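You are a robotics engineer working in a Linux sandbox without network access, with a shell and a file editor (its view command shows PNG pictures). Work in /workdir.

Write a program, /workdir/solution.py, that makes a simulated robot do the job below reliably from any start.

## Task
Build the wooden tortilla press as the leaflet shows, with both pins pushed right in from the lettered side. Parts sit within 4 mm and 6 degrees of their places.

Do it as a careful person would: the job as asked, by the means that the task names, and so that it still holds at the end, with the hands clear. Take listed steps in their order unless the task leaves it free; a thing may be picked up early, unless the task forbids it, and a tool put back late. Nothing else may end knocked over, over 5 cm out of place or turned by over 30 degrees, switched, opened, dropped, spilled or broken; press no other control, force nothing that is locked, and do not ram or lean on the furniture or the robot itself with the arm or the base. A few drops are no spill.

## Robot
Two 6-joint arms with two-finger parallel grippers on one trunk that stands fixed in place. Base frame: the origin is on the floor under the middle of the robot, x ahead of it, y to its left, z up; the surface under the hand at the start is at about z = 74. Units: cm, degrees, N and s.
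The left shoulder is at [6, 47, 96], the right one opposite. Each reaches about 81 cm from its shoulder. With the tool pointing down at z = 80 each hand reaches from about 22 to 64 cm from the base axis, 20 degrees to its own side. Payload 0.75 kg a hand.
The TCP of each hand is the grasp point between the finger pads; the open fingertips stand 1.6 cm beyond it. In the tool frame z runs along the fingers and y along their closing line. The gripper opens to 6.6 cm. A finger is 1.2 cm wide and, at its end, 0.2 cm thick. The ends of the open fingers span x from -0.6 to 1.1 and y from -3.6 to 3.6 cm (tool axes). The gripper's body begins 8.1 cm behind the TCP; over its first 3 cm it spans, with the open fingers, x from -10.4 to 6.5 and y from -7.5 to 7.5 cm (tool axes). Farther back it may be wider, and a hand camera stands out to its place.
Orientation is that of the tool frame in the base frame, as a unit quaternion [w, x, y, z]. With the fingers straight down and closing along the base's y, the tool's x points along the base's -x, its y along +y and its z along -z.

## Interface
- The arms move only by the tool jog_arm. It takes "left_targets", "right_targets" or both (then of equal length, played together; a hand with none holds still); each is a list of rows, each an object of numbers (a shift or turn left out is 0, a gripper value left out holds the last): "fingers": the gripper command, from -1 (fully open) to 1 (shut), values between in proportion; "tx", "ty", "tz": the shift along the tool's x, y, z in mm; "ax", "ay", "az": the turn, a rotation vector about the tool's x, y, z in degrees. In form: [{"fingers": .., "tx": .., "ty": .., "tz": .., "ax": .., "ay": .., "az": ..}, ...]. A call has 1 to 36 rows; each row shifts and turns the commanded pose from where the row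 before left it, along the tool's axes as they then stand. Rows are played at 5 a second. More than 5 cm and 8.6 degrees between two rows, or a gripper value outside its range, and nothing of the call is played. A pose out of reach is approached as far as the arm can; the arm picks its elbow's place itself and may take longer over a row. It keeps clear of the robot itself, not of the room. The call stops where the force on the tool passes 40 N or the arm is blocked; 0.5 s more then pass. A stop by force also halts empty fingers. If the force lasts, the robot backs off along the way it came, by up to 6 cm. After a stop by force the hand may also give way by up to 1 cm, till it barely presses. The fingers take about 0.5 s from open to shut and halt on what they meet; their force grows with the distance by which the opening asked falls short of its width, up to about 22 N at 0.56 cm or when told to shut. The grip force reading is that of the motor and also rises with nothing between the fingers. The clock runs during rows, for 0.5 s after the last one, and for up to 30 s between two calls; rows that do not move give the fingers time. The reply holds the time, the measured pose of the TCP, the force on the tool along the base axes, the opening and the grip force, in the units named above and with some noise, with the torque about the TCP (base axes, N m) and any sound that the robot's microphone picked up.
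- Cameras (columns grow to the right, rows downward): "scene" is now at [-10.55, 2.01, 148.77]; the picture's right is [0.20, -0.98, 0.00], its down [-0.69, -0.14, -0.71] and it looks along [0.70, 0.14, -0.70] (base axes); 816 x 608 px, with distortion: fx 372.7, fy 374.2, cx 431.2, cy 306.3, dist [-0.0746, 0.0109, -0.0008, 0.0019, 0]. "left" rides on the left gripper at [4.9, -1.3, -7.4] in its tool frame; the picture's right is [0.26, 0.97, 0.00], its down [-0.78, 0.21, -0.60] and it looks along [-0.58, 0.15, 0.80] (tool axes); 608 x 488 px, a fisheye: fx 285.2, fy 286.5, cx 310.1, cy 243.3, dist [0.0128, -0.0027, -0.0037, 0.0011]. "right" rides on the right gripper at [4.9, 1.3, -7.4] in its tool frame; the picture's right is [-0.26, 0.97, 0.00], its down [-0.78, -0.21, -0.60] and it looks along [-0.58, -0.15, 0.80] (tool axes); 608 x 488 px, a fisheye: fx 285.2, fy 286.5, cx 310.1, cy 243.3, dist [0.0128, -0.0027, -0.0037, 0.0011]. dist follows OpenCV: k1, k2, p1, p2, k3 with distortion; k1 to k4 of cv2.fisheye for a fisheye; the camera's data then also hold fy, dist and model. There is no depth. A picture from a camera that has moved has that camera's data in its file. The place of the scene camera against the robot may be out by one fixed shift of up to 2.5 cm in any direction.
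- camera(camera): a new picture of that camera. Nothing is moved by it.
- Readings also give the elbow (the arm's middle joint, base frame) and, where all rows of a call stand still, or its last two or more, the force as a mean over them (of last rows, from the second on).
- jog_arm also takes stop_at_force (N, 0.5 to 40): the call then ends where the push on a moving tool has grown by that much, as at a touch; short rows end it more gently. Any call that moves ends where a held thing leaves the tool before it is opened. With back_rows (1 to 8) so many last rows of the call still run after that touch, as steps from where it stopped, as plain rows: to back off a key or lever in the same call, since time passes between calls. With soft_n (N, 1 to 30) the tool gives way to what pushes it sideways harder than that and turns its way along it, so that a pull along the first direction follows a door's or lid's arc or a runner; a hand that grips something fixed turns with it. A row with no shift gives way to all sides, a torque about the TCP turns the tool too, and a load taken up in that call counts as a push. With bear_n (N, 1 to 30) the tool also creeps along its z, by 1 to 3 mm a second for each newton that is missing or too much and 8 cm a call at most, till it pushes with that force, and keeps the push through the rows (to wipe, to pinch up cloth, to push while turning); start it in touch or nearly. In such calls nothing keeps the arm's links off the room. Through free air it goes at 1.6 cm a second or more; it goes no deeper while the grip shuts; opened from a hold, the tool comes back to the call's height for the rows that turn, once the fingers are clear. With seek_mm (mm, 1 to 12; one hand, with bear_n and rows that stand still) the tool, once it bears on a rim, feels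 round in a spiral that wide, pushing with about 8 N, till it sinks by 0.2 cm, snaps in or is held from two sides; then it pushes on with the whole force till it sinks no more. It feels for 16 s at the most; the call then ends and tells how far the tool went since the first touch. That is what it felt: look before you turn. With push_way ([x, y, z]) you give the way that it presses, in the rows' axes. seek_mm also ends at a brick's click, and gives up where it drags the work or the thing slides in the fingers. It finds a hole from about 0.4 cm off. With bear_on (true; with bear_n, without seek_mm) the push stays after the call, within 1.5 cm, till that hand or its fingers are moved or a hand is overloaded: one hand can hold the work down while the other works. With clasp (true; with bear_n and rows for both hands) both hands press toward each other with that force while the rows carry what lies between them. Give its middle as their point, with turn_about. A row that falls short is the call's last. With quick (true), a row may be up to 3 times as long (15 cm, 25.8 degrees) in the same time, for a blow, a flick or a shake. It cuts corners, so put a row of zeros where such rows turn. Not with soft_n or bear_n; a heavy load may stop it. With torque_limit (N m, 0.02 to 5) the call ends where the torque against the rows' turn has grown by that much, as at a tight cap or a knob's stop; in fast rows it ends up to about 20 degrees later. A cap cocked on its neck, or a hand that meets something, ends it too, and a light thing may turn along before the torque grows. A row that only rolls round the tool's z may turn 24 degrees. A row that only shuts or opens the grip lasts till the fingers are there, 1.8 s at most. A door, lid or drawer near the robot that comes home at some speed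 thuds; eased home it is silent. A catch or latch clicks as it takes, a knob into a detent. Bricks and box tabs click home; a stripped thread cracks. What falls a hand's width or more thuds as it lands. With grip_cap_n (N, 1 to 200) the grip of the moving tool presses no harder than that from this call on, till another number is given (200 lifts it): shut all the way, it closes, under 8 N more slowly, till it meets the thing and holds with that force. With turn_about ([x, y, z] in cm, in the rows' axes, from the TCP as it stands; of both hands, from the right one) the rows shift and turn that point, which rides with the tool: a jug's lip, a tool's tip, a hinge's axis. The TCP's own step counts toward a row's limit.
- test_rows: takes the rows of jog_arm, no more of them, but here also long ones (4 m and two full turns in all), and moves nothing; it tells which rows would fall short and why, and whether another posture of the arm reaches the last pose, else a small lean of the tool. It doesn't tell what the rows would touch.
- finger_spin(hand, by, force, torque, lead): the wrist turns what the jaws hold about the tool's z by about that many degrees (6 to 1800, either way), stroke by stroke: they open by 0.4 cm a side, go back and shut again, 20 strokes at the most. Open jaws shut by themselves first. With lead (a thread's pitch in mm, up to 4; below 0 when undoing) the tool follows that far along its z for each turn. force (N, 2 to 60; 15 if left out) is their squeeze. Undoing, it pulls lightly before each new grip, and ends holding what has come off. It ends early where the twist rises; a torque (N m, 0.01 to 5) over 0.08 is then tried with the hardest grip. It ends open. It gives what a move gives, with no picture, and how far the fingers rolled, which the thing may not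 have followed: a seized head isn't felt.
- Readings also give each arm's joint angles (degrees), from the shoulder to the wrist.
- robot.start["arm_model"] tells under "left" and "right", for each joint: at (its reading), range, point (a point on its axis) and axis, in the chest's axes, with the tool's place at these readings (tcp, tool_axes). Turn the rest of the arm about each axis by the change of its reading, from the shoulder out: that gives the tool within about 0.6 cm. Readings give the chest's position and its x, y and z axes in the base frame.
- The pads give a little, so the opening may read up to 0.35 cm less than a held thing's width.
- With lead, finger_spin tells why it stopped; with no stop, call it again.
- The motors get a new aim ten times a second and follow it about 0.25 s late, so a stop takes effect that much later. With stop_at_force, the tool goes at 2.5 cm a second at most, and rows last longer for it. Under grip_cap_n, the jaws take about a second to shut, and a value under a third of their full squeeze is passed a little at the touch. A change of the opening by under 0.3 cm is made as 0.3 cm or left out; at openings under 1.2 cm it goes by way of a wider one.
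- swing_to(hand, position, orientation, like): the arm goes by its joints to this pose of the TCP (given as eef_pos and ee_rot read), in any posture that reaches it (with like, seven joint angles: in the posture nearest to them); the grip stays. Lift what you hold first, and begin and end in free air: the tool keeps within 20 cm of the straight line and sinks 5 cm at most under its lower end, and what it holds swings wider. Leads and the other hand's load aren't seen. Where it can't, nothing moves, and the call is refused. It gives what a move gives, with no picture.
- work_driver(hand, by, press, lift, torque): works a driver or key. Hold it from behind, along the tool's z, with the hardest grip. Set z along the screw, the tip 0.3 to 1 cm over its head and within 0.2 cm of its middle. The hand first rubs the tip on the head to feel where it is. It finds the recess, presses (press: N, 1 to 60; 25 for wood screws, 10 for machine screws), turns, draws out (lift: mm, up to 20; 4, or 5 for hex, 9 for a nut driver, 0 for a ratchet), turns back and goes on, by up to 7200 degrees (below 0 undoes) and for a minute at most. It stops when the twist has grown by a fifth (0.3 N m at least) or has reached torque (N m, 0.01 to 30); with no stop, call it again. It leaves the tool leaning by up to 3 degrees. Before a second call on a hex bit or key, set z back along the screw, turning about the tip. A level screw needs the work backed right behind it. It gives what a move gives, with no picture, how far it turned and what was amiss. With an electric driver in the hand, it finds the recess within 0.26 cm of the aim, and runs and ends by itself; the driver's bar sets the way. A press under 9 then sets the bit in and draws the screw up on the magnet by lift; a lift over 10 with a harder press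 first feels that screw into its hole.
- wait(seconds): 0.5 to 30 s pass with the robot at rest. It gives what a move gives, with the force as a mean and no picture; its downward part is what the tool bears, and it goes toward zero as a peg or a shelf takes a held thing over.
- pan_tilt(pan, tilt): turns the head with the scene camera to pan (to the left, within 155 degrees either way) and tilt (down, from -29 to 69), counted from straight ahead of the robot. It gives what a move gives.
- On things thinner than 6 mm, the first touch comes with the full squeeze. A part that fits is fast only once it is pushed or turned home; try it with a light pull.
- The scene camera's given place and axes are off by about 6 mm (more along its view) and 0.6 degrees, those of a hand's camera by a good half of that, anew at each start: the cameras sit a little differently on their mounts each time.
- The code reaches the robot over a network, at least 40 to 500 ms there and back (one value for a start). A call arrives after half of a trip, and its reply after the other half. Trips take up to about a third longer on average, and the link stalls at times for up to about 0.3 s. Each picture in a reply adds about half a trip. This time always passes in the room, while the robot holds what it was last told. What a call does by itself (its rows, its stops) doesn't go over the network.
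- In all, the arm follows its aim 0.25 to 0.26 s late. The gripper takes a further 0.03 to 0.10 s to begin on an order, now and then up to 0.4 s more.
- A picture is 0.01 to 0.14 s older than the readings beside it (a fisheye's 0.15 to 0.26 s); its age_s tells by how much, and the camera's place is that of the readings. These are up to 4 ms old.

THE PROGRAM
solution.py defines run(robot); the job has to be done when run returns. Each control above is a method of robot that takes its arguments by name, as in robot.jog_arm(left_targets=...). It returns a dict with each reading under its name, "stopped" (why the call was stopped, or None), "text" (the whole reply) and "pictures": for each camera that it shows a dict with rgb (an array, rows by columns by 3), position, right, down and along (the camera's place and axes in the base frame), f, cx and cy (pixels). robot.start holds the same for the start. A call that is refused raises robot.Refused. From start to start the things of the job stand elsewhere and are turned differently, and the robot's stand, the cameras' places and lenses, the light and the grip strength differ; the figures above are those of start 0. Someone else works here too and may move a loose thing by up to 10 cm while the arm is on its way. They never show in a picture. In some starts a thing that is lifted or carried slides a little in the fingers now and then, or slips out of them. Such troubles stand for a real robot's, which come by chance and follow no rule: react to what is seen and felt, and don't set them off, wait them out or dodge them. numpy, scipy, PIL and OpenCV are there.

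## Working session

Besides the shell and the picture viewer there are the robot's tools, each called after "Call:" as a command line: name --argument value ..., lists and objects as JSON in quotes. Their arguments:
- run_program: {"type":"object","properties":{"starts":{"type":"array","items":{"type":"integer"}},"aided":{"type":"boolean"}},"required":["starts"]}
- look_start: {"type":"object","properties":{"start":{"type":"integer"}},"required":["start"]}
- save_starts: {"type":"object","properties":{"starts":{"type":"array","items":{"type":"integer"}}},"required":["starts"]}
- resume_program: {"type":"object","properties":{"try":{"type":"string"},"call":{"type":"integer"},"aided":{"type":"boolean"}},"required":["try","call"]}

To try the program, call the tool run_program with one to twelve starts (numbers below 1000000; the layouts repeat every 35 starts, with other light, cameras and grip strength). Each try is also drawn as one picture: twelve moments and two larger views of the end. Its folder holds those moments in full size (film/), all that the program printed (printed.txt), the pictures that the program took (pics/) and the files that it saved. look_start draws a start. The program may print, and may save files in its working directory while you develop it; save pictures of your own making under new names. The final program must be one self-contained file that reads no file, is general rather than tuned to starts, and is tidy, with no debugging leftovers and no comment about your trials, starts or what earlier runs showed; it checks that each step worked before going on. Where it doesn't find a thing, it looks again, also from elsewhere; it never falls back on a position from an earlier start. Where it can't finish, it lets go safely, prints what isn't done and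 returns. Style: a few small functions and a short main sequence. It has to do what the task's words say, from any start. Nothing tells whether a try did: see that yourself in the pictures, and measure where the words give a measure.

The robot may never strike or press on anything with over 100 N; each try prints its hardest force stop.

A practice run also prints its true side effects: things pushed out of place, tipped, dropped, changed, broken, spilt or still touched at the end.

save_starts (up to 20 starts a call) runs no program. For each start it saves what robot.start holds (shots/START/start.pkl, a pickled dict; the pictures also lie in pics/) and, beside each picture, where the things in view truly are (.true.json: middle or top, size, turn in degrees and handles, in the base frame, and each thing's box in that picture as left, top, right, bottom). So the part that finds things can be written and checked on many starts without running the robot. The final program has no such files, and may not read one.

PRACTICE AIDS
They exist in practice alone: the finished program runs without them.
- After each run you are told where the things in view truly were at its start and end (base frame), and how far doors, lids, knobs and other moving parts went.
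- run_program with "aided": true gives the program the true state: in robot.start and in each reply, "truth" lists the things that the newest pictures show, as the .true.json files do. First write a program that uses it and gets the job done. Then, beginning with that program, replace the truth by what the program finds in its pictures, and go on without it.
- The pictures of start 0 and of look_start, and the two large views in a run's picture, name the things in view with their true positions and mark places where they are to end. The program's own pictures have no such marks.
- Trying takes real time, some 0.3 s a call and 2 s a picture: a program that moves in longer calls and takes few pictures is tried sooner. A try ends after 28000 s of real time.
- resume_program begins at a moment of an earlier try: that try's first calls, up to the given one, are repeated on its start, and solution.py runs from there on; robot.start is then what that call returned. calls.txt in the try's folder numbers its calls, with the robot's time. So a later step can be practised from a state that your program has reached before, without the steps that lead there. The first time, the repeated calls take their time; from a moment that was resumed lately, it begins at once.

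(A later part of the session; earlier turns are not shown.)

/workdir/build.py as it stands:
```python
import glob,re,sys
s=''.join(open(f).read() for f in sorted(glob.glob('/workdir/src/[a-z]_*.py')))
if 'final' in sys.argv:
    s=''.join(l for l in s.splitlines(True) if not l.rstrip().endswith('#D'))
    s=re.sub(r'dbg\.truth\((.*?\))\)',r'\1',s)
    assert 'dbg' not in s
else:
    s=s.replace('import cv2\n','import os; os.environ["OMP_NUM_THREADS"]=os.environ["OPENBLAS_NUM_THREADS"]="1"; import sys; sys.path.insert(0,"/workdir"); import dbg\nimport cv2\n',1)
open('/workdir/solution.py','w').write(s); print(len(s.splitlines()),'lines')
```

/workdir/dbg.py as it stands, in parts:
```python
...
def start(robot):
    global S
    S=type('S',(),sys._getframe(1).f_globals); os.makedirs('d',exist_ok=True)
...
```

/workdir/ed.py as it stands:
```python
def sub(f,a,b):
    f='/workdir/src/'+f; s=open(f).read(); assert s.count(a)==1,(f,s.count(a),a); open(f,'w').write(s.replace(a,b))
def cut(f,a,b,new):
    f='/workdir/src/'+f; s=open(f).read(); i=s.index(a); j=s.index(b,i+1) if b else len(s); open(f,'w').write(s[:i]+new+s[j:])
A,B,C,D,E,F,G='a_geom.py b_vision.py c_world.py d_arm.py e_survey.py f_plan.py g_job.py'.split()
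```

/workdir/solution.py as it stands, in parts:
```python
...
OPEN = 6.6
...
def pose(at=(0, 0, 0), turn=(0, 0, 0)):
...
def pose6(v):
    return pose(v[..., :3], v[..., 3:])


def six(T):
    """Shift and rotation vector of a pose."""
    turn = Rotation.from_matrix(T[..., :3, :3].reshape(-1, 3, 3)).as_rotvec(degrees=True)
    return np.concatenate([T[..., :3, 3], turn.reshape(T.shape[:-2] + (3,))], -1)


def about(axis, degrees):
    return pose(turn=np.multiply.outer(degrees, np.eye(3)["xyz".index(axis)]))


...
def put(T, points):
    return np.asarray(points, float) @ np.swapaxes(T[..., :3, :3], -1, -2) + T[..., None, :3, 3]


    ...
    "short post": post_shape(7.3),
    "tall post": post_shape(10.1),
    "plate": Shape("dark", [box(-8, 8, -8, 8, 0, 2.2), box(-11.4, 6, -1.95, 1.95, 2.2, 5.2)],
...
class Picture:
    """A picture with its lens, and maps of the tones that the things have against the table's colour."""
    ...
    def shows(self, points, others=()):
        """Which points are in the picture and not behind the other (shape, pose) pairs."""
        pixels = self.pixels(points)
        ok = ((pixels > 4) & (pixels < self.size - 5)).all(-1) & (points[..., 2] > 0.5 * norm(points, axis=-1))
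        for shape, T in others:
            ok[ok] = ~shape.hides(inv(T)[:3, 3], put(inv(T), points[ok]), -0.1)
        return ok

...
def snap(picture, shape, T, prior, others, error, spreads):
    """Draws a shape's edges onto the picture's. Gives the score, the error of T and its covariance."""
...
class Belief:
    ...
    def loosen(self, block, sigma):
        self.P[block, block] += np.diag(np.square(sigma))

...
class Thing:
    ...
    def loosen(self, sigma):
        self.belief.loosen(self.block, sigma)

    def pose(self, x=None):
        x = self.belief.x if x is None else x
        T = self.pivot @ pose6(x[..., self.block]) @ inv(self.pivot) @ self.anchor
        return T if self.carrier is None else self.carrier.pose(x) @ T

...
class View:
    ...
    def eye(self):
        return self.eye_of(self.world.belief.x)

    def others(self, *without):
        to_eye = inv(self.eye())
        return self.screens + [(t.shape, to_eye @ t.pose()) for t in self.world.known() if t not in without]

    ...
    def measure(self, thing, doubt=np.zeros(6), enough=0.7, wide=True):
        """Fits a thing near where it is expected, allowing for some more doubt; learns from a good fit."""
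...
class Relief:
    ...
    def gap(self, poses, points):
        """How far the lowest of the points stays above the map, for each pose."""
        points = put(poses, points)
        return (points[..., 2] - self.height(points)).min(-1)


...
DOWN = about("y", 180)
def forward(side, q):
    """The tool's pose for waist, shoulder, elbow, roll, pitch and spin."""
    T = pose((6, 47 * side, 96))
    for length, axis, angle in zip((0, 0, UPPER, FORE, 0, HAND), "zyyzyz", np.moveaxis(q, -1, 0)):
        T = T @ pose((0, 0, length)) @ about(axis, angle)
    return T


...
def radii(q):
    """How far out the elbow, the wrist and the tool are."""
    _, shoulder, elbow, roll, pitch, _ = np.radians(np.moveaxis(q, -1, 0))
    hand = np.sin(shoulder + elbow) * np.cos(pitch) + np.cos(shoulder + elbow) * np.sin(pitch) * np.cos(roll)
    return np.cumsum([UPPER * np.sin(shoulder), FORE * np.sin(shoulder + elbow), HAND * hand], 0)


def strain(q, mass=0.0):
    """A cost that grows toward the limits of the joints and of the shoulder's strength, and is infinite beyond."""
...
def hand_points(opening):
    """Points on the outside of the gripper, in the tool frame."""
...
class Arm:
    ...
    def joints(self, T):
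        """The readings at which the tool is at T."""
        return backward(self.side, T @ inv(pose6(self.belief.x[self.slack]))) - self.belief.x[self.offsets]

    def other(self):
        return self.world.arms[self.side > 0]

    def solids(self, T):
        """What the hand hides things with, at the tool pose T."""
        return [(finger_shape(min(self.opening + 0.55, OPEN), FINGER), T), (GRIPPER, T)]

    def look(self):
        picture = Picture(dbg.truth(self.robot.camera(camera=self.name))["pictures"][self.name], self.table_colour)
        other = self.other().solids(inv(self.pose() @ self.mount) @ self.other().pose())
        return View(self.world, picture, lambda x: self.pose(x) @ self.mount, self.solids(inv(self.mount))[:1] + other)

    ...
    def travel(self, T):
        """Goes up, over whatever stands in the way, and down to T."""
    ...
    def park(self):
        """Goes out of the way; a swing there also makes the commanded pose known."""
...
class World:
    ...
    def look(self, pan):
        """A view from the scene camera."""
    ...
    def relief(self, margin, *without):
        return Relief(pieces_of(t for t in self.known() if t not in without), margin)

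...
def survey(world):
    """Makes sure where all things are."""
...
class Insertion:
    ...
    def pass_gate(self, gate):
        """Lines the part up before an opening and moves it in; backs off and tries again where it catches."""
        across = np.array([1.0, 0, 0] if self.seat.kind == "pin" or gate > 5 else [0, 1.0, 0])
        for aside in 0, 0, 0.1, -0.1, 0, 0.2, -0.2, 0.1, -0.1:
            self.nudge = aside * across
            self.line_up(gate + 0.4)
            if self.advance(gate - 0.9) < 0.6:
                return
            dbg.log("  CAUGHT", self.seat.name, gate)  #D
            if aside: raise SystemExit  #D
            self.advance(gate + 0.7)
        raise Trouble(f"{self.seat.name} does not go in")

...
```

```bash
cd /workdir; grep -E " true | at |CAUGHT" runs/019_start50/log.txt | sed 's/base \[.*//' | tr -s ' ' | cut -c1-200 | head -30
```

```text
 500.2 true pi -9.41 -11.84 6.00 (e -0.19 0.08 0.41) y-1 t92 | sh -9.75 3.17 4.80 (e -0.02 -0.02 0.03) y0 t0 | sh -9.86 -3.13 4.80 (e -0.12 0.00 0.05) y-1 t0 | pl -1.80 -0.07 5.40 (e -0.04 0.01 0.01) 
 500.2 at [ 0.42 -10.89 0.01] [-1.1 -1.1 0.1] 
 504.5 true pi -9.79 -10.53 6.30 (e -0.26 0.34 0.37) y0 t91 | sh -9.75 3.17 4.80 (e -0.06 -0.02 0.04) y0 t0 | sh -9.86 -3.13 4.80 (e -0.06 -0.01 0.05) y-1 t0 | pl -1.80 -0.07 5.40 (e -0.03 0.01 0.01) 
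 504.5 at [-0.04 -9.31 0.11] [ 0. 0. -1.1] 
 508.2 true pi -9.58 -10.43 6.10 (e -0.29 0.29 0.47) y0 t92 | sh -9.75 3.17 4.80 (e -0.06 -0.02 0.04) y0 t0 | sh -9.86 -3.13 4.80 (e -0.03 -0.01 0.05) y-1 t0 | pl -1.80 -0.07 5.40 (e -0.03 0.01 0.01) 
 508.2 at [ 0.09 -9.25 0.03] [ 0.2 -0.1 -0.9] 
 510.5 true pi -9.77 -9.53 6.10 (e -0.30 -0.02 0.53) y1 t92 | sh -9.75 3.17 4.80 (e -0.05 -0.03 0.04) y0 t0 | sh -9.86 -3.13 4.80 (e -0.04 -0.01 0.05) y0 t0 | pl -1.80 -0.07 5.40 (e -0.04 0.01 0.01) y
 510.5 at [-0.18 -8.66 0.09] [-0.1 0.4 -0.3] 
 515.8 true pi -9.55 -8.43 6.40 (e -0.43 0.05 0.42) y0 t93 | sh -9.75 3.17 4.80 (e -0.09 -0.04 0.04) y0 t0 | sh -9.66 -3.13 4.90 (e -0.14 -0.03 -0.05) y0 t3 | pl -1.80 -0.07 5.40 (e -0.03 0.01 0.02) y
 515.8 at [-0.06 -7.47 0.31] [-0.5 -0.7 -1.3] 
 520.9 true pi -9.45 -8.34 6.30 (e -0.35 0.05 0.38) y2 t93 | sh -9.75 3.17 4.80 (e -0.10 -0.03 0.04) y0 t0 | sh -9.66 -3.13 4.90 (e -0.09 -0.05 -0.04) y0 t4 | pl -1.70 -0.07 5.40 (e -0.13 0.01 0.02) y
 520.9 at [-0.11 -7.35 0.23] [-0.7 -0.4 0.5] 
 525.8 true pi -9.45 -8.34 6.30 (e -0.35 0.03 0.46) y2 t93 | sh -9.75 3.17 4.80 (e -0.10 -0.04 0.05) y0 t0 | sh -9.66 -3.13 4.90 (e -0.06 -0.05 -0.03) y0 t4 | pl -1.70 -0.07 5.40 (e -0.13 0.01 0.02) y
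 525.8 at [-0.09 -7.37 0.25] [-0.1 -0.2 -0.4] 
 530.6 true pi -9.45 -8.34 6.30 (e -0.34 0.01 0.47) y2 t93 | sh -9.75 3.17 4.80 (e -0.08 -0.04 0.05) y0 t0 | sh -9.66 -3.13 4.90 (e -0.07 -0.06 -0.03) y0 t4 | pl -1.70 -0.07 5.40 (e -0.13 0.01 0.02) y
 530.6 at [-0.11 -7.38 0.29] [ 0. -0.2 0. ] 
 535.5 true pi -9.35 -8.34 6.30 (e -0.36 -0.04 0.35) y3 t94 | sh -9.75 3.17 4.80 (e -0.05 -0.04 0.05) y0 t0 | sh -9.66 -3.13 4.90 (e -0.07 -0.06 -0.02) y0 t4 | pl -1.70 -0.07 5.40 (e -0.13 0.01 0.02) 
 535.5 at [-0.1 -7.43 0.26] [-0.7 -0.7 0.9] 
 538.0 true pi -9.54 -7.73 6.20 (e -0.32 -0.02 0.38) y1 t94 | sh -9.75 3.17 4.80 (e -0.04 -0.04 0.05) y0 t0 | sh -9.66 -3.13 4.90 (e -0.07 -0.07 -0.02) y0 t4 | pl -1.70 -0.07 5.40 (e -0.13 0.01 0.02) 
 538.0 at [-0.15 -6.8 0.17] [-0.2 -1.1 -0. ] 
 538.0 CAUGHT pin 1 6.80
 539.9 true pi -9.35 -8.34 6.30 (e -0.37 0.06 0.47) y3 t93 | sh -9.75 3.17 4.80 (e -0.02 -0.03 0.04) y0 t0 | sh -9.66 -3.13 4.90 (e -0.08 -0.08 -0.01) y0 t4 | pl -1.70 -0.07 5.40 (e -0.13 0.01 0.02) y
 539.9 at [-0.11 -7.32 0.33] [ 0.1 -0.3 0.7] 
 544.4 true pi -9.45 -8.34 6.30 (e -0.30 0.01 0.44) y2 t93 | sh -9.85 3.17 4.80 (e 0.09 -0.03 0.04) y0 t0 | sh -9.76 -3.13 4.90 (e 0.02 -0.08 -0.01) y0 t4 | pl -1.80 -0.07 5.40 (e -0.03 0.00 0.02) y0 
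 544.4 at [-0.1 -7.36 0.29] [ 0. -0.3 0.3] 
 548.8 true pi -9.45 -8.34 6.20 (e -0.27 0.01 0.42) y3 t94 | sh -9.85 3.17 4.80 (e 0.10 -0.02 0.04) y0 t0 | sh -9.76 -3.13 4.90 (e 0.02 -0.08 -0.00) y0 t4 | pl -1.80 -0.07 5.40 (e -0.03 0.00 0.02) y0 
 548.8 at [-0.07 -7.36 0.26] [-0. -1.2 0.7] 
 553.7 true pi -9.45 -8.34 6.30 (e -0.28 -0.05 0.43) y2 t93 | sh -9.85 3.17 4.80 (e 0.10 -0.02 0.04) y0 t0 | sh -9.76 -3.13 4.90 (e 0.02 -0.07 0.00) y0 t4 | pl -1.80 -0.07 5.40 (e -0.03 0.00 0.02) y0 
 553.7 at [-0.09 -7.43 0.25] [-0.2 -0.2 0.2] 
 558.2 true pi -9.45 -8.34 6.30 (e -0.28 -0.04 0.44) y2 t93 | sh -9.85 3.17 4.80 (e 0.08 -0.02 0.04) y0 t0 | sh -9.66 -3.13 4.90 (e -0.06 -0.06 0.00) y0 t4 | pl -1.80 -0.07 5.40 (e -0.03 0.00 0.02) y0
```

```bash
cd /workdir; for r in 016_start5 018_start50 018_start52 018_start53 018_start55 018_start57 019_start50; do grep -A8 "gripped pin" runs/$r/log.txt | grep -E "pic .* pin" | awk '!s[int($1/60)]++' | sed 's/ sd .*//' | tr -s ' '; done; grep -B12 "gripped pin" runs/019_start50/log.txt | grep "pic" | tr -s ' ';  awk '$1==500.2||$1==504.5' runs/019_start50/log.txt | grep pic | tr -s ' '
```

```text
 358.8 pic 2 pin 0.91 n 115 e [ 0.04 0.02 0.03 0.06 0.16 -0.08]
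 371.1 pic 3 pin 0.85 n 115 e [-0.05 -0.01 0.03 0.02 -0.05 0.03]
 566.4 pic 65 pin 0.91 n 102 e [ 0.06 -0.17 0.05 -0.04 0.08 0.5 ]
 487.8 pic 103 pin 0.92 n 109 e [-0.06 -0.09 -0.01 -0.02 1.92 0.28]
 779.0 pic 241 pin rest 0.94 n 118 e [-0. 0.03 -0.03 0.05 -0. -0.04]
 806.8 pic 244 pin rest 0.94 n 118 e [-0. 0.01 -0.01 0.07 0.02 0. ]
 921.0 pic 269 pin 0.90 n 90 e [-0. -0.44 0.1 -0.11 0.26 0.28]
 519.3 pic 94 pin 0.86 n 88 e [ 0.07 -0.05 0.06 0.01 -0.1 0.57]
 793.5 pic 154 pin 0.90 n 55 e [ 0.04 -0.03 0.58 -0.01 0.72 0.78]
 690.3 pic 130 pin 0.88 n 110 e [-0.06 -0.02 0.05 0.06 2.36 -0.45]
1524.7 pic 359 pin 0.91 n 107 e [-0.13 -0.1 0.07 -0.09 2.51 0.44]
1809.3 pic 394 pin 0.87 n 107 e [-0.07 -0.06 -0.01 -0.03 2.62 0.02]
2055.0 pic 423 pin 0.89 n 117 e [ 0.03 -0.01 0.08 0.04 -0.08 0.57]
 441.4 pic 91 pin 0.90 n 87 e [-0.03 -0.07 -0. -0.18 0.04 1.6 ]
 603.2 pic 151 pin 0.92 n 57 e [ 0.05 -0.14 0.43 -0.05 0.54 0.47]
 499.2 pic 90 pin 0.87 n 108 e [ 0. -0.16 0.01 -0.07 -0.07 1.19]
 588.1 pic 115 pin 0.82 n 52 e [-0.02 0.02 0.08 -0. 0.46 1.28]
 488.8 pic 3 pin 0.91 n 111 e [-0.04 -0.05 0.03 -0.07 2.09 0.47]
 472.6 pic 0 pin rest 0.94 n 100 e [ 0. 0.02 -0.02 -0. 0.03 0. ] sd [0.04 0.12 0.13 0.36 0.38 0.48]
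 472.6 pic 0 lever 0.93 n 276 e [-0.04 -0.02 -0.06 -0.13 -0. -0. ] sd [0.09 0.04 0.13 0.33 0.24 0.12]
 472.6 pic 0 pin 0.94 n 125 e [ 0.01 -0. -0. 0. 0.05 0.04] sd [0.12 0.03 0.13 0.42 0.34 0.31]
 472.6 pic 0 pin 0.94 n 124 e [ 0.01 -0. -0. -0. 0.02 0.05] sd [0.12 0.03 0.13 0.45 0.34 0.32]
 479.2 pic 1 pin 0.91 n 123 e [-0.24 0. -0.04 -0.05 -0.44 0.1 ] sd [0.03 0.01 0.06 0.62 0.32 0.12]
 481.3 pic 2 pin 0.90 n 122 e [-0.05 0.01 -0.04 -0.02 0.14 0.1 ] sd [0.03 0.01 0.04 0.64 0.25 0.11]
 500.2 pic 4 pin 0.85 n 109 e [-0. -0.01 0.01 -0.04 -0.27 -0.38] sd [0.02 0.01 0.03 1.04 0.63 0.14]
 500.2 pic 5 base 0.90 n 240 e [-0.44 0.1 -0.33 0.08 0.56 0.37] sd [0.04 0.02 0.09 0.27 0.35 0.12]
 500.2 pic 5 short post 0.89 n 84 e [-0.04 0.04 0.01 0.38 0.03 0.07] sd [0.07 0.04 0.06 0.33 0.42 0.36]
 500.2 pic 5 short post 0.85 n 76 e [ 0.01 -0.02 0.02 0.16 0.09 0.03] sd [0.06 0.03 0.06 0.28 0.35 0.3 ]
 500.2 pic 4 short post 0.85 n 24 e [ 0.04 0.04 -0.16 -0.04 -0.06 -0. ] sd [0.08 0.2 0.05 0.47 0.59 0.54]
 500.2 pic 4 short post 0.70 n 58 e [-0.4 -0.26 0.06 -0.05 0.54 -0.82] sd [0.04 0.14 0.04 0.4 0.33 0.43]
 500.2 pic 5 pin 0.80 n 104 e [-0.21 0.11 -0.26 -0.21 -1.79 -0.32] sd [0.04 0.1 0.04 1.11 0.32 0.37]
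 504.5 pic 6 pin 0.86 n 110 e [-0.01 0. 0.02 0.01 0.19 -0.02] sd [0.02 0.01 0.03 1.05 0.48 0.12]
 504.5 pic 7 base 0.90 n 252 e [ 0.06 0.1 0.04 -0.03 -0.13 -0.01] sd [0.03 0.02 0.04 0.2 0.15 0.11]
 504.5 pic 7 short post 0.91 n 84 e [-0. -0.01 0. 0.08 0.07 0. ] sd [0.06 0.04 0.05 0.28 0.34 0.36]
 504.5 pic 7 short post 0.92 n 76 e [ 0.05 -0.01 0.04 0.15 0.22 -0.09] sd [0.06 0.03 0.05 0.26 0.27 0.3 ]
 504.5 pic 6 short post 0.92 n 28 e [ 0.45 0.07 -0.26 0.12 0.15 0.76] sd [0.08 0.13 0.04 0.41 0.53 0.47]
 504.5 pic 6 short post 0.73 n 56 e [ 0.14 -0.12 -0.09 0.56 0.1 0.45] sd [0.04 0.11 0.03 0.36 0.38 0.4 ]
 504.5 pic 7 pin 0.78 n 102 e [ 0.17 0.04 -0.14 0.05 0.01 -0.13] sd [0.03 0.08 0.04 1.12 0.3 0.35]
```

```bash
cd /workdir; ls; ls runs | head -12; for f in t1[0-9].py; do echo "== $f: $(head -c 250 $f | tr '\n' ';')"; done 2>/dev/null | cut -c1-260 | head -12
```

```text
__pycache__
build.py
cal4.pkl
calib.py
ck.py
dbg.py
e1.py
ed.py
err8.pkl
kin.py
lay.py
lib0.py
m.sh
mont.py
pics
runs
shots
sl.py
solution.py
src
start0
t1.py
t10.py
t11.py
t12.py
t13.py
t14.py
t15.py
t16.py
t17.py
t18.py
t19.py
t2.py
t20.py
t21.py
t22.py
t3.py
t30.py
t31.py
t32.py
t33.py
t34.py
t4.py
t5.py
t6.py
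t7.py
t8.py
t9.py
tmp
top.py
v
vis.py
002_start1
004_start0
005_start4
006_start4
007_start12
007_start4
007_start5
008_start1
008_start12
008_start13
008_start16
008_start17
== t10.py: from kin import *;import pickle,glob;np.set_printoptions(precision=1,suppress=True,linewidth=250);def qr(r,h): return np.array(r[h+'_joint angles'])[[0,1,3,4,5,6]]*([-1,1,1,-1,1,-1] if h=='left' else 1);for f in sorted(glob.glob('runs/009_start*/log
== t11.py: from t4 import *;import lib0;ims=[];for s,h in((0,'right'),(1,'left'),(5,'left'),(9,'right')):;    r=lib0.start(s); pic=r['pictures'][h]; M=inv(tool_pose(r,h))@cam_pose(pic);    im=cv2.resize((255*(pic['rgb'][...,::-1]/255.)**0.55).astype(np.uint8),
== t12.py: from t4 import *;import lib0;np.set_printoptions(precision=2,suppress=True,linewidth=170);def fing(p,w=6.6,like=None):;    out=[];    for s in(-1,1):;        L=lambda z,x0,x1,t,x2:[(x0,s*w/2,z),(x1,s*w/2,z),(x2,s*(w/2+t),z),(x0+x2-x1,s*(w/2+t),z)]; 
== t13.py: exec(open('t12.py').read().split("SIG=")[0].replace('range(35)','range(1)'));S=only(fing(p)); pic,T=pics[0][:2]; eye=inv(T)[:3,3]; print(eye);ok,P,m,sil=S.seen(eye); hid=S.hides(eye,S.pts);for e in np.unique(S.edge):;    k=S.edge==e; print(e,k.sum()
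== t14.py: from t4 import *;import glob;np.set_printoptions(precision=2,suppress=True,linewidth=170);ims=[];for f in sorted(glob.glob('runs/008_start*/log.pkl')):;    L=pickle.load(open(f,'rb')); r=[x for x in L if x[0]=='scene'][0][3]; pic=r['pictures']['scen
== t15.py: from t4 import *;import glob,lib0;np.set_printoptions(precision=2,suppress=True,linewidth=170);def feat(pic):;    lg=np.log(cv2.GaussianBlur(pic['rgb'].astype(np.float32),(0,0),0.8)+4); return np.stack([lg[...,0]-lg[...,1],lg[...,1]-lg[...,2],lg[...
== t16.py: import solution as S, dbg, lib0, numpy as np, os, time, pickle, kin;os.makedirs('tmp/d',exist_ok=True);class Fake:;    def __init__(s,n):;        s.start=lib0.start(n); s.n=n; s.T={h:S.forward(k,np.array(s.start[h+'_joint angles'])[[0,1,3,4,5,6]]*[-
== t17.py: import pickle,glob,numpy as np;import solution as S;np.set_printoptions(precision=1,suppress=True,linewidth=170);R=[];for f in sorted(glob.glob('runs/008_start*/log.pkl')):;    for tag,h,cmd,r,t in pickle.load(open(f,'rb')):;        if tag in('cam',
== t18.py: import solution as S, dbg, lib0, numpy as np;dbg.S=S;def G(centres,yaws,leans,tilts=(0,)):;    c,yaw,lean,tilt=S.grid(range(len(centres)),yaws,leans,tilts).T;    return S.pose(np.array(centres,float)[c.astype(int)])@S.about('x',tilt)@S.about('z',yaw
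== t19.py: import solution as S, pickle, numpy as np, cv2, json, sys;from mont import mont;np.set_printoptions(precision=2,suppress=True,linewidth=200);FING=eval(sys.argv[1]) if len(sys.argv)>1 else S.FINGER;def nominal(side):;    M=S.pose((4.9,-1.3*side,-7.4)
```

```bash
cd /workdir; python3 - <<'E'
from ed import *
sub(G,"""            if aside: raise SystemExit  #D
""","")
E
cat > exp_cal.py <<'E'

def run(robot):
    import pickle
    dbg.start(robot); dbg.SAVE=False
    world=World(robot); survey(world); rec=[]; rng=np.random.default_rng(1)
    big=[t for t in world.things if t.kind in('base','plate','lever','pin rest','tall post','short post')]
    for arm in world.arms:
        arm.other().park(); n=0
        while n<32:
            T=pose((rng.uniform(26,62),arm.side*rng.uniform(-22,45),rng.uniform(86,98)))@about('z',rng.uniform(-180,180))@about('y',rng.uniform(-45,35))@about('x',rng.uniform(-25,25))@DOWN
            if not strain(arm.joints(T))<1.2 or world.relief(2).gap(T[None],hand_points(OPEN))[0]<2: continue
            pic=Picture(robot.start['pictures'][arm.name]); to=inv(T@arm.mount)
            vis=[t for t in big if pic.shows(put(to@t.pose(),t.shape.corners),arm.solids(inv(arm.mount))[:1]).mean()>0.7 and norm(put(to@t.pose(),[t.shape.middle]))<32]
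            if sum(2 if t.kind in('base','plate') else 1 for t in vis)<3 or not any(t.kind in('base','plate') for t in vis): continue
            n+=1; arm.travel(T); arm.belief.loosen(arm.slack,[0.4]*3+[1.2]*3)
            v=arm.look(); ms=[]
            for t in sorted(vis,key=lambda t:-world.RANK.get(t.kind,0)):
                if v.measure(t):
                    U=inv(v.eye())@t.pose(); pr=np.diag(np.square([1,1,1,5,5,5.]))
                    s,e,c=snap(v.picture,t.shape,U,pr,v.others(t),np.zeros(6),(1.5,1,0.8))
                    if s>0.75: ms.append((world.things.index(t),U@pose6(e),c))
            rec.append(dict(side=arm.side,q=arm.q,drift=arm.drift.copy(),ms=ms,aim=arm.aim))
    pickle.dump(dict(rec=rec,things=[t.pose() for t in world.things],mounts=[a.mount for a in world.arms],off=[world.belief.x[a.offsets] for a in world.arms]),open('cal.pkl','wb'))
E
python3 build.py; cat exp_cal.py >> solution.py
```

```text
1510 lines
```

Call:
run_program --starts '[50,53,57,47]'

```text
start 50: the program ran to its end; ended at 522 s after 150 calls; force stops 0; side effects: none; picture: runs/020_start50/film.png
truly, at the start (base frame, cm): wooden press base middle [52.0, 12.2, 75.4], turned 155.0 degrees; short wooden post middle [43.9, 30.9, 77.6], turned -72.0 degrees; short wooden post middle [35.8, 40.6, 77.6], turned -178.0 degrees; tall wooden post middle [38.0, -24.6, 79.0], turned -133.0 degrees; tall wooden post middle [32.4, -18.1, 79.0], turned 152.0 degrees; wooden press plate middle [51.9, 48.1, 76.6], turned -15.0 degrees; wooden press lever middle [46.7, -7.1, 75.3], turned -2.0 degrees; wooden pin middle [52.1, -15.6, 76.2], turned -110.0 degrees; wooden pin middle [50.0, -21.6, 76.2], turned -110.0 degrees; pin rest middle [51.2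, -18.7, 75.0], turned -110.0 degrees
truly, at the end (base frame, cm): wooden press base middle [52.0, 12.2, 75.4], turned 155.0 degrees; short wooden post middle [43.9, 30.9, 77.6], turned -72.0 degrees; short wooden post middle [35.8, 40.6, 77.6], turned -178.0 degrees; tall wooden post middle [38.0, -24.6, 79.0], turned -133.0 degrees; tall wooden post middle [32.4, -18.1, 79.0], turned 152.0 degrees; wooden press plate middle [51.9, 48.1, 76.6], turned -15.0 degrees; wooden press lever middle [46.7, -7.1, 75.3], turned -2.0 degrees; wooden pin middle [52.1, -15.6, 76.2], turned -110.0 degrees; wooden pin middle [50.0, -21.6, 76.2], turned -110.0 degrees; pin rest middle [51.2, -18.7, 75.0], turned -110.0 degrees; tortilla press leaflet middle [77.9, 0.9, 87.3], turned -90.0 degrees

start 53: the program ran to its end; ended at 488 s after 145 calls; force stops 0; side effects: none; picture: runs/020_start53/film.png
truly, at the start (base frame, cm): wooden press base middle [54.3, 7.8, 75.4], turned 170.0 degrees; short wooden post middle [42.1, 23.7, 77.6], turned 178.0 degrees; short wooden post middle [59.1, 49.2, 77.6], turned 135.0 degrees; tall wooden post middle [41.6, -7.6, 79.0], turned -69.0 degrees; tall wooden post middle [58.9, -8.3, 79.0], turned 46.0 degrees; wooden press plate middle [68.7, 33.6, 76.6], turned 179.0 degrees; wooden press lever middle [65.2, -34.9, 75.3], turned -170.0 degrees; wooden pin middle [51.0, -17.2, 76.2], turned -89.0 degrees; wooden pin middle [51.1, -23.6, 76.2], turned -89.0 degrees; pin rest middle [51.2, -20.5, 75.0], turned -89.0 degrees
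truly, at the end (base frame, cm): wooden press base middle [54.3, 7.8, 75.4], turned 170.0 degrees; short wooden post middle [42.1, 23.7, 77.6], turned 178.0 degrees; short wooden post middle [59.1, 49.2, 77.6], turned 135.0 degrees; tall wooden post middle [41.6, -7.6, 79.0], turned -69.0 degrees; tall wooden post middle [58.9, -8.3, 79.0], turned 46.0 degrees; wooden press plate middle [68.7, 33.6, 76.6], turned 179.0 degrees; wooden press lever middle [65.2, -34.9, 75.3], turned -170.0 degrees; wooden pin middle [51.0, -17.2, 76.2], turned -89.0 degrees; wooden pin middle [51.1, -23.6, 76.2], turned -89.0 degrees; pin rest middle [51.2, -20.5, 75.0], turned -89.0 degrees; tortilla press leaflet middle [82.2, -2.5, 87.3], turned -87.0 degrees

start 57: the program ran to its end; ended at 448 s after 141 calls; force stops 0; side effects: none; picture: runs/020_start57/film.png
truly, at the start (base frame, cm): wooden press base middle [45.1, 8.9, 75.4], turned 177.0 degrees; short wooden post middle [51.8, 23.3, 77.6], turned -25.0 degrees; short wooden post middle [30.8, 26.2, 77.6], turned -128.0 degrees; tall wooden post middle [47.5, -7.6, 79.0], turned -142.0 degrees; tall wooden post middle [59.9, -18.2, 79.0], turned 179.0 degrees; wooden press plate middle [62.1, 38.4, 76.6], turned -157.0 degrees; wooden press lever middle [58.6, -39.6, 75.3], turned -3.0 degrees; wooden pin middle [50.7, -22.9, 76.2], turned -97.0 degrees; wooden pin middle [49.9, -29.2, 76.2], turned -97.0 degrees; pin rest middle [50.4, -26.1, 75.0], turned -97.0 degrees
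truly, at the end (base frame, cm): wooden press base middle [45.1, 8.9, 75.4], turned 177.0 degrees; short wooden post middle [51.8, 23.3, 77.6], turned -25.0 degrees; short wooden post middle [30.8, 26.2, 77.6], turned -128.0 degrees; tall wooden post middle [47.5, -7.6, 79.0], turned -142.0 degrees; tall wooden post middle [59.9, -18.2, 79.0], turned 179.0 degrees; wooden press plate middle [62.1, 38.4, 76.6], turned -157.0 degrees; wooden press lever middle [58.6, -39.6, 75.3], turned -3.0 degrees; wooden pin middle [50.7, -22.9, 76.2], turned -97.0 degrees; wooden pin middle [49.9, -29.2, 76.2], turned -97.0 degrees; pin rest middle [50.4, -26.1, 75.0], turned -97.0 degrees

start 47: the program ran to its end; ended at 418 s after 142 calls; force stops 0; side effects: none; picture: runs/020_start47/film.png
truly, at the start (base frame, cm): wooden press base middle [41.7, 8.0, 75.4], turned -99.0 degrees; short wooden post middle [61.1, 11.3, 77.6], turned 172.0 degrees; short wooden post middle [35.9, 40.8, 77.6], turned -67.0 degrees; tall wooden post middle [34.5, -10.0, 79.0], turned 80.0 degrees; tall wooden post middle [52.8, -33.4, 79.0], turned -58.0 degrees; wooden press plate middle [66.7, 36.7, 76.6], turned -87.0 degrees; wooden press lever middle [69.7, -38.1, 75.3], turned 91.0 degrees; wooden pin middle [44.7, -13.8, 76.2], turned -90.0 degrees; wooden pin middle [44.8, -20.2, 76.2], turned -90.0 degrees; pin rest middle [44.9, -17.0, 75.0], turned -90.0 degrees
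truly, at the end (base frame, cm): wooden press base middle [41.7, 8.0, 75.4], turned -99.0 degrees; short wooden post middle [61.1, 11.3, 77.6], turned 172.0 degrees; short wooden post middle [35.9, 40.8, 77.6], turned -67.0 degrees; tall wooden post middle [34.5, -10.0, 79.0], turned 80.0 degrees; tall wooden post middle [52.8, -33.4, 79.0], turned -58.0 degrees; wooden press plate middle [66.7, 36.7, 76.6], turned -87.0 degrees; wooden press lever middle [69.7, -38.1, 75.3], turned 91.0 degrees; wooden pin middle [44.7, -13.8, 76.2], turned -90.0 degrees; wooden pin middle [44.8, -20.2, 76.2], turned -90.0 degrees; pin rest middle [44.9, -17.0, 75.0], turned -90.0 degrees
```

```bash
cd /workdir; cat > t35.py <<'E'
import solution as S, pickle, glob, numpy as np, sys
from numpy.linalg import inv,norm
np.set_printoptions(precision=2,suppress=True,linewidth=200)
def feats(r):
    q=r['q']; el,wr,tl=S.radii(q); s,e,ro,p=np.radians([q[1],q[2],q[3],q[4]])
    msh=(0.9*(el+wr)+0.4*tl-85)/30; mel=(0.9*(wr-el)+0.4*(tl-el)-20)/15
    mro=np.sin(s+e)*np.sin(p)*np.sin(ro); mpi=np.sin(s+e)*np.cos(p)*np.cos(ro)**0+np.cos(s+e)*np.sin(p)*np.cos(ro)
    mpi=np.sin(s+e)*np.cos(p)*np.cos(ro)+np.cos(s+e)*np.sin(p)
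    return dict(grav=np.array([0,msh,mel,mro,mpi,0]),drift=r['drift'],scale=(q-[-30*r['side'],45,70,0,65,0])/60,sin=np.sin(np.radians(q)),cos=np.cos(np.radians(q)),
      sgn=np.array([0,0,np.tanh(3*(mel+1.33)),np.tanh(8*mro),np.tanh(8*mpi),0]))
def solve(D,models,slack,mount=0):
    rec=[r for r in D['rec'] if r['ms']]; nt=len(D['things']); nm=len(models)+2; n0=6*nt+12*nm; N=n0+6*len(rec); x=np.zeros(N)
    sig=np.r_[np.tile([3,3,.03,.15,.15,10],nt),np.tile(np.r_[[3.]*6,np.array([.2]*3+[.6]*3)*mount+1e-4,[1.]*6*len(models)],2),np.tile(slack,len(rec))]
    for it in range(3):
        H=np.diag(1/sig**2); g=-x/sig**2; chi=0
        for i,r in enumerate(rec):
            a=int(r['side']<0); F=feats(r); o=6*nt+6*nm*a
            for k,U,c in r['ms']:
                idx=np.r_[6*k:6*k+6,o:o+6*nm,n0+6*i:n0+6*i+6]
                X=x[idx]+np.vstack([np.zeros(len(idx)),1e-3*np.eye(len(idx))])
                q=r['q']+X[:,6:12]+sum(X[:,18+6*j:24+6*j]*F[m] for j,m in enumerate(models))
                E=S.forward(r['side'],q)@S.pose6(X[:,-6:])@D['mounts'][a]@S.pose6(X[:,12:18])
                e=S.six(inv(U)@inv(E)@D['things'][k]@S.pose6(X[:,:6])); J=(e[1:]-e[0]).T/1e-3; W=inv(c*2+np.diag([.03**2]*3+[.1**2]*3))
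                m=e[0]@W@e[0]; w=1/(1+m/30) if it else 1; W=W*w
                H[np.ix_(idx,idx)]+=J.T@W@J; g[idx]-=J.T@W@e[0]; chi+=30*np.log(1+m/30)
        dx=np.linalg.solve(H,g); x+=dx
    ev=chi+(x**2/sig**2).sum()+np.linalg.slogdet(H)[1]+2*np.log(sig).sum()
    return ev,x[n0:].reshape(-1,6),x[6*nt:n0].reshape(2,nm,6),rec
if __name__=='__main__':
    Ds=[pickle.load(open(f,'rb')) for f in sorted(glob.glob('runs/020*/cal.pkl'))]
    for models,mount in ([],0),([],1),(['grav'],1),(['drift'],1),(['scale'],1),(['sin','cos'],1),(['sgn'],1),(['grav','drift'],1),(['grav','drift','sin','cos'],1):
        R=[solve(D,models,[.2]*3+[.5]*3,mount) for D in Ds]
        print(models,mount,'ev',np.array([r[0] for r in R]).round(),'slack rms',np.vstack([r[1] for r in R]).std(0))
E
python3 build.py; time python3 t35.py
```

```text
1510 lines
[] 0 ev [1793. 2015. 1979. 1819.] slack rms [0.08 0.09 0.07 0.24 0.24 0.11]
[] 1 ev [1802. 2007. 1957. 1828.] slack rms [0.07 0.07 0.06 0.14 0.12 0.1 ]
['grav'] 1 ev [1823. 2026. 1974. 1847.] slack rms [0.07 0.07 0.06 0.14 0.12 0.1 ]
['drift'] 1 ev [1868. 2071. 2021. 1891.] slack rms [0.06 0.07 0.06 0.14 0.12 0.11]
['scale'] 1 ev [1840. 2041. 1984. 1863.] slack rms [0.06 0.06 0.06 0.14 0.12 0.11]
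['sin', 'cos'] 1 ev [1852. 2050. 1995. 1876.] slack rms [0.06 0.06 0.06 0.13 0.12 0.11]
['sgn'] 1 ev [1820. 2023. 1971. 1843.] slack rms [0.07 0.07 0.06 0.14 0.12 0.1 ]
['grav', 'drift'] 1 ev [1887. 2088. 2037. 1910.] slack rms [0.06 0.07 0.06 0.14 0.12 0.1 ]
['grav', 'drift', 'sin', 'cos'] 1 ev [1924. 2123. 2066. 1949.] slack rms [0.05 0.06 0.06 0.13 0.12 0.11]
real	0m6.320s
user	0m6.214s
sys	0m0.096s
```

```bash
cd /workdir; cat > t36.py <<'E'
from t35 import *
for s in (50,53,57,47):
    D=pickle.load(open('runs/020_start%d/cal.pkl'%s,'rb'))
    for mount in 0,1:
        ev,sl,par,rec=solve(D,[],[.08]*3+[.2]*3,mount); print(s,'ev %.0f'%ev,'off',par[0,0],par[1,0],*(['mount',par[0,1],par[1,1]] if mount else []))
    for f in sorted(glob.glob('tmp/ck/%d_*.pkl'%s),key=lambda f:float(f[:-4].split('_')[-1]))[1:8:2]:
        c=pickle.load(open(f,'rb')); print('   ',f[10:],c['x'][0:6],c['x'][12:18],'sd',np.sqrt(np.diag(c['P']))[12:18])
E
python3 t36.py
```

```text
50 ev 1750 off [ 2.17 -0.3   0.05 -5.21  1.41  2.03] [ 0.63  0.01  0.29 -2.43  0.58  1.06]
50 ev 1594 off [ 2.09 -0.22 -0.01 -5.15  1.49  1.93] [ 0.66  0.11  0.17 -2.43  0.66  1.14] mount [ 0.02 -0.05 -0.04 -0.37 -0.28 -0.13] [ 0.06 -0.06 -0.07 -0.32  0.12  0.09]
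    50.8.pkl [ 1.83  0.06 -0.76 -4.93  1.64  1.54] [ 0.38  0.01  0.22 -2.07  0.52  0.5 ] sd [0.25 0.37 0.65 0.49 0.46 0.74]
    288.7.pkl [ 2.12 -0.19 -0.26 -5.08  1.57  2.16] [ 0.52  0.14 -0.14 -2.36  0.93  1.19] sd [0.14 0.18 0.3  0.21 0.25 0.36]
    379.7.pkl [ 2.19 -0.23 -0.22 -5.09  1.55  2.21] [ 0.53  0.17 -0.22 -2.29  0.9   1.2 ] sd [0.13 0.16 0.27 0.17 0.21 0.3 ]
    460.1.pkl [ 2.25 -0.1  -0.44 -5.16  1.75  2.21] [ 0.54  0.21 -0.25 -2.3   0.87  1.14] sd [0.12 0.15 0.25 0.15 0.19 0.26]
53 ev 1665 off [ 1.64 -0.32  0.35 -3.15  0.4   0.34] [-0.08 -0.37  0.13  1.01 -0.97  0.94]
53 ev 1524 off [ 1.63 -0.2   0.26 -3.21  0.32  0.26] [-0.12 -0.01 -0.16  1.05 -0.93  1.01] mount [-0.12  0.09 -0.06  0.3   0.3   0.35] [ 0.1   0.1  -0.25 -0.14 -0.12 -0.14]
    43.6.pkl [ 0.58 -0.27  0.3  -3.21  1.54 -0.27] [-0. -0. -0. -0. -0. -0.] sd [1.   0.8  0.85 2.4  1.7  2.2 ]
    299.1.pkl [ 1.65 -0.12  0.13 -3.02  0.54  0.18] [ 0.01 -0.27  0.01  0.9  -0.96  1.49] sd [0.16 0.26 0.45 0.27 0.32 0.44]
    402.0.pkl [ 1.68 -0.2   0.27 -2.89  0.44  0.14] [-0.04 -0.12 -0.25  0.75 -0.8   1.51] sd [0.14 0.24 0.41 0.21 0.28 0.36]
    492.4.pkl [ 1.8  -0.21  0.28 -2.88  0.45  0.14] [-0.01  0.13 -0.76  0.75 -0.6   1.45] sd [0.13 0.22 0.38 0.18 0.25 0.3 ]
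57 ev 1394 off [ 0.88 -0.1   0.06 -2.23 -1.09  1.04] [ 0.35  0.11 -0.19 -1.54 -0.42 -1.51]
57 ev 1352 off [ 0.82 -0.03  0.06 -2.23 -1.11  0.96] [ 0.36  0.31 -0.34 -1.5  -0.35 -1.3 ] mount [-0.05  0.05 -0.07  0.02  0.03  0.12] [ 0.09 -0.   -0.16 -0.25 -0.16 -0.28]
    58.2.pkl [ 0.9   0.   -0.13 -2.13 -1.    0.79] [ 0.32  0.18 -0.21 -1.64 -0.52 -1.53] sd [0.23 0.36 0.61 0.36 0.39 0.56]
    244.1.pkl [ 0.9  -0.04 -0.   -2.   -1.1   0.86] [ 0.37  0.2  -0.36 -1.73 -0.59 -1.59] sd [0.17 0.29 0.5  0.27 0.34 0.44]
    352.1.pkl [ 0.87 -0.07  0.03 -1.98 -1.09  0.89] [ 0.42  0.11 -0.21 -1.87 -0.68 -1.37] sd [0.15 0.25 0.44 0.19 0.29 0.31]
    554.9.pkl [ 1.01 -0.1   0.05 -2.14 -1.08  1.01] [ 0.46  0.42 -0.78 -1.78 -0.22 -1.22] sd [0.11 0.2  0.36 0.15 0.24 0.23]
47 ev 1381 off [-1.15  0.09 -0.21  2.45 -0.87  1.52] [-0.39 -0.16  0.34 -0.06  0.38 -4.12]
47 ev 1336 off [-1.21  0.22 -0.33  2.42 -0.79  1.45] [-0.38  0.09  0.19 -0.04  0.45 -3.8 ] mount [-0.04  0.   -0.06 -0.26  0.04  0.14] [ 0.08  0.13 -0.19  0.09  0.01 -0.26]
    53.8.pkl [-0.98 -0.12  0.04  2.49 -0.91  1.39] [-0.33  0.01  0.11 -0.09  0.36 -4.01] sd [0.23 0.35 0.58 0.32 0.37 0.52]
    240.8.pkl [-1.02 -0.1   0.11  2.53 -1.16  1.41] [-0.37  0.    0.14 -0.12  0.36 -4.03] sd [0.18 0.32 0.54 0.32 0.37 0.48]
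    271.3.pkl [-0.99  0.04 -0.17  2.52 -1.03  1.57] [-0.4   0.02  0.11 -0.11  0.37 -3.99] sd [0.18 0.32 0.54 0.32 0.37 0.47]
    295.0.pkl [-0.99  0.05 -0.19  2.51 -1.03  1.57] [-0.41  0.01  0.11 -0.11  0.37 -4.  ] sd [0.18 0.32 0.54 0.32 0.37 0.47]
```

```bash
cd /workdir; python3 - <<'E'
import cv2,numpy as np
ims=[]
for n,(x,y) in ((4,(380,100)),(6,(380,100)),(7,(640,520))):
    im=cv2.imread('runs/019_start50/d/%03d.jpg'%n)[y:y+480,x:x+400]; im=(255*(im/255.)**0.7).astype(np.uint8)
    ims.append(cv2.resize(im,None,fx=1.5,fy=1.5,interpolation=cv2.INTER_CUBIC))
cv2.imwrite('tmp/v.jpg',np.hstack(ims))
E
cat > t37.py <<'E'
from t35 import *
for s in (50,53,57,47):
    D=pickle.load(open('runs/020_start%d/cal.pkl'%s,'rb'))
    ev,sl,par,rec=solve(D,['grav','drift'],[.06]*3+[.15]*3,1); print(s,'grav',par[0,2],par[1,2],'drift',par[0,3],par[1,3])
    print([round(solve(D,[],[a]*3+[b]*3,1)[0]) for a,b in((.01,.03),(.03,.06),(.05,.1),(.08,.2),(.15,.45))])
E
python3 t37.py
```

```text
50 grav [ 0.   -0.01 -0.18  0.12  0.15  0.  ] [ 0.    0.19 -0.36 -0.04  0.11  0.  ] drift [ 0.04  0.03  0.03  0.02  0.02 -0.01] [ 0.   -0.01 -0.02 -0.01  0.02 -0.03]
[1466, 1446, 1473, 1594, 1903]
53 grav [ 0.    0.06 -0.24  0.2  -0.01  0.  ] [ 0.    0.09 -0.   -0.14 -0.22  0.  ] drift [ 0.02  0.01  0.02  0.03 -0.01  0.01] [ 0.03 -0.   -0.   -0.02  0.01  0.01]
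[1367, 1335, 1374, 1524, 1853]
57 grav [ 0.    0.04 -0.14  0.23 -0.09  0.  ] [ 0.    0.11 -0.12 -0.06 -0.12  0.  ] drift [ 0.03  0.02  0.01  0.02  0.01 -0.01] [0.02 0.03 0.04 0.   0.02 0.02]
[1081, 1097, 1170, 1352, 1713]
47 grav [ 0.   -0.   -0.07  0.13 -0.15  0.  ] [ 0.    0.05 -0.23  0.23 -0.19  0.  ] drift [ 0.02 -0.   -0.01 -0.01 -0.01 -0.01] [-0.01 -0.   -0.   -0.02 -0.   -0.02]
[1045, 1080, 1159, 1336, 1688]Traceback (most recent call last):
  File "<stdin>", line 6, in <module>
    return _nx.concatenate(arrs, 1, dtype=dtype, casting=casting)
           ~~~~~~~~~~~~~~~^^^^^^^^^^^^^^^^^^^^^^^^^^^^^^^^^^^^^^^
ValueError: all the input array dimensions except for the concatenation axis must match exactly, but along dimension 0, the array at index 0 has size 720 and the array at index 2 has size 684
```

View /workdir/tmp/v.jpg

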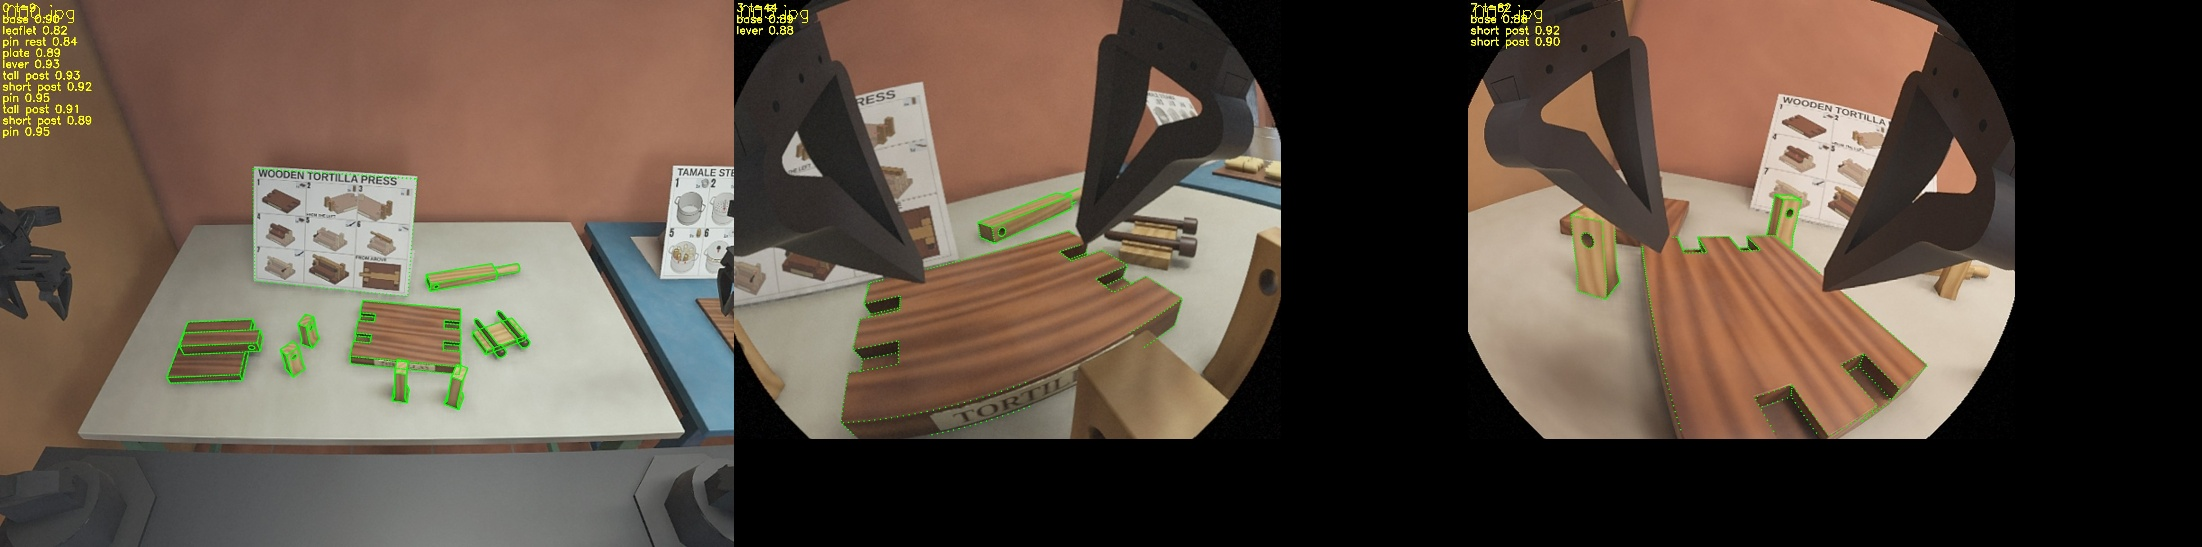

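```bash
cd /workdir; cat t34.py | head -30; ls runs/020_start50/pics | head -8; ls runs/020_start50/pics | wc -l; cat runs/020_start50/pics/$(ls runs/020_start50/pics | grep left.json | sed -n 3p) | head -c 600
```

```text
import pickle,sys,os,time,numpy as np,glob
import solution as S, dbg
from multiprocessing import Pool
def cases():
    for s in range(35,47):
        d=pickle.load(open(f'/workdir/runs/017_start{s}/scene.pkl','rb'))
        yield f'{s}a',d['start'],d['scene']; yield f'{s}b',d['start'],d['scene2']
    for f in sorted(glob.glob('/workdir/runs/008_start*')):
        s=f.split('start')[-1]; L=pickle.load(open(f+'/log.pkl','rb'))
        r=[x for x in L if x[0]=='scene'][0] if isinstance(L[0],tuple) else [x for x in L if x['tag']=='scene'][0]
        yield f'{s}c',pickle.load(open(f'/workdir/shots/{s}/start.pkl','rb')),r[3]
def one(c):
    name,st,r=c; os.makedirs(f'/workdir/tmp/sv/{name}/d',exist_ok=True); os.chdir(f'/workdir/tmp/sv/{name}'); open('log.txt','w'); dbg.S=S; dbg.SAVE=False; dbg.N[0]=0
    class R:
        start=st
        def pan_tilt(**k): pass
        def camera(**k): return r
    w=S.World(R); t=time.time(); v=w.look(0)
    S.take_stock(v,0.74); S.lettering(v)
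    dbg.flush()
    out=f"{name} {time.time()-t:.0f}s "; sc=[l.split("next") for l in open("log.txt") if " find " in l]; sc=iter([(a.split()[-1]+">"+b.split()[0]) if 1 else 0 for a,b in [x if len(x)==2 else ("0","0") for x in sc]])
    for th in w.things:
        e=None if th.lost else dbg.nearest_truth(th.kind,th.pose())
        out+=th.kind[:2]+" "+next(sc).replace("0.","")+(' LOST' if th.lost else ' ?' if e is None else ' %.1f/%.0f'%(np.linalg.norm(e[:3]),e[3]))+' | '
    return out
if __name__=='__main__':
    cs=[c for c in cases() if len(sys.argv)<2 or c[0] in sys.argv]
    with Pool(os.cpu_count()) as p:
        for o in p.imap(one,cs): print(o,flush=True)
000_left.json
000_left.png
000_right.json
000_right.png
000_scene.json
000_scene.png
007_scene.json
007_scene.png
136
{"position": [52.17, 13.6, 100.38], "right": [-0.2029, -0.9725, -0.114], "down": [-0.9759, 0.1913, 0.1047], "along": [-0.08, 0.1325, -0.9879], "f": 285.2, "cx": 310.1, "cy": 243.3, "fy": 286.5, "dist": [0.0128, -0.0027, -0.0037, 0.0011], "model": "fisheye", "age_s": 0.213}
```

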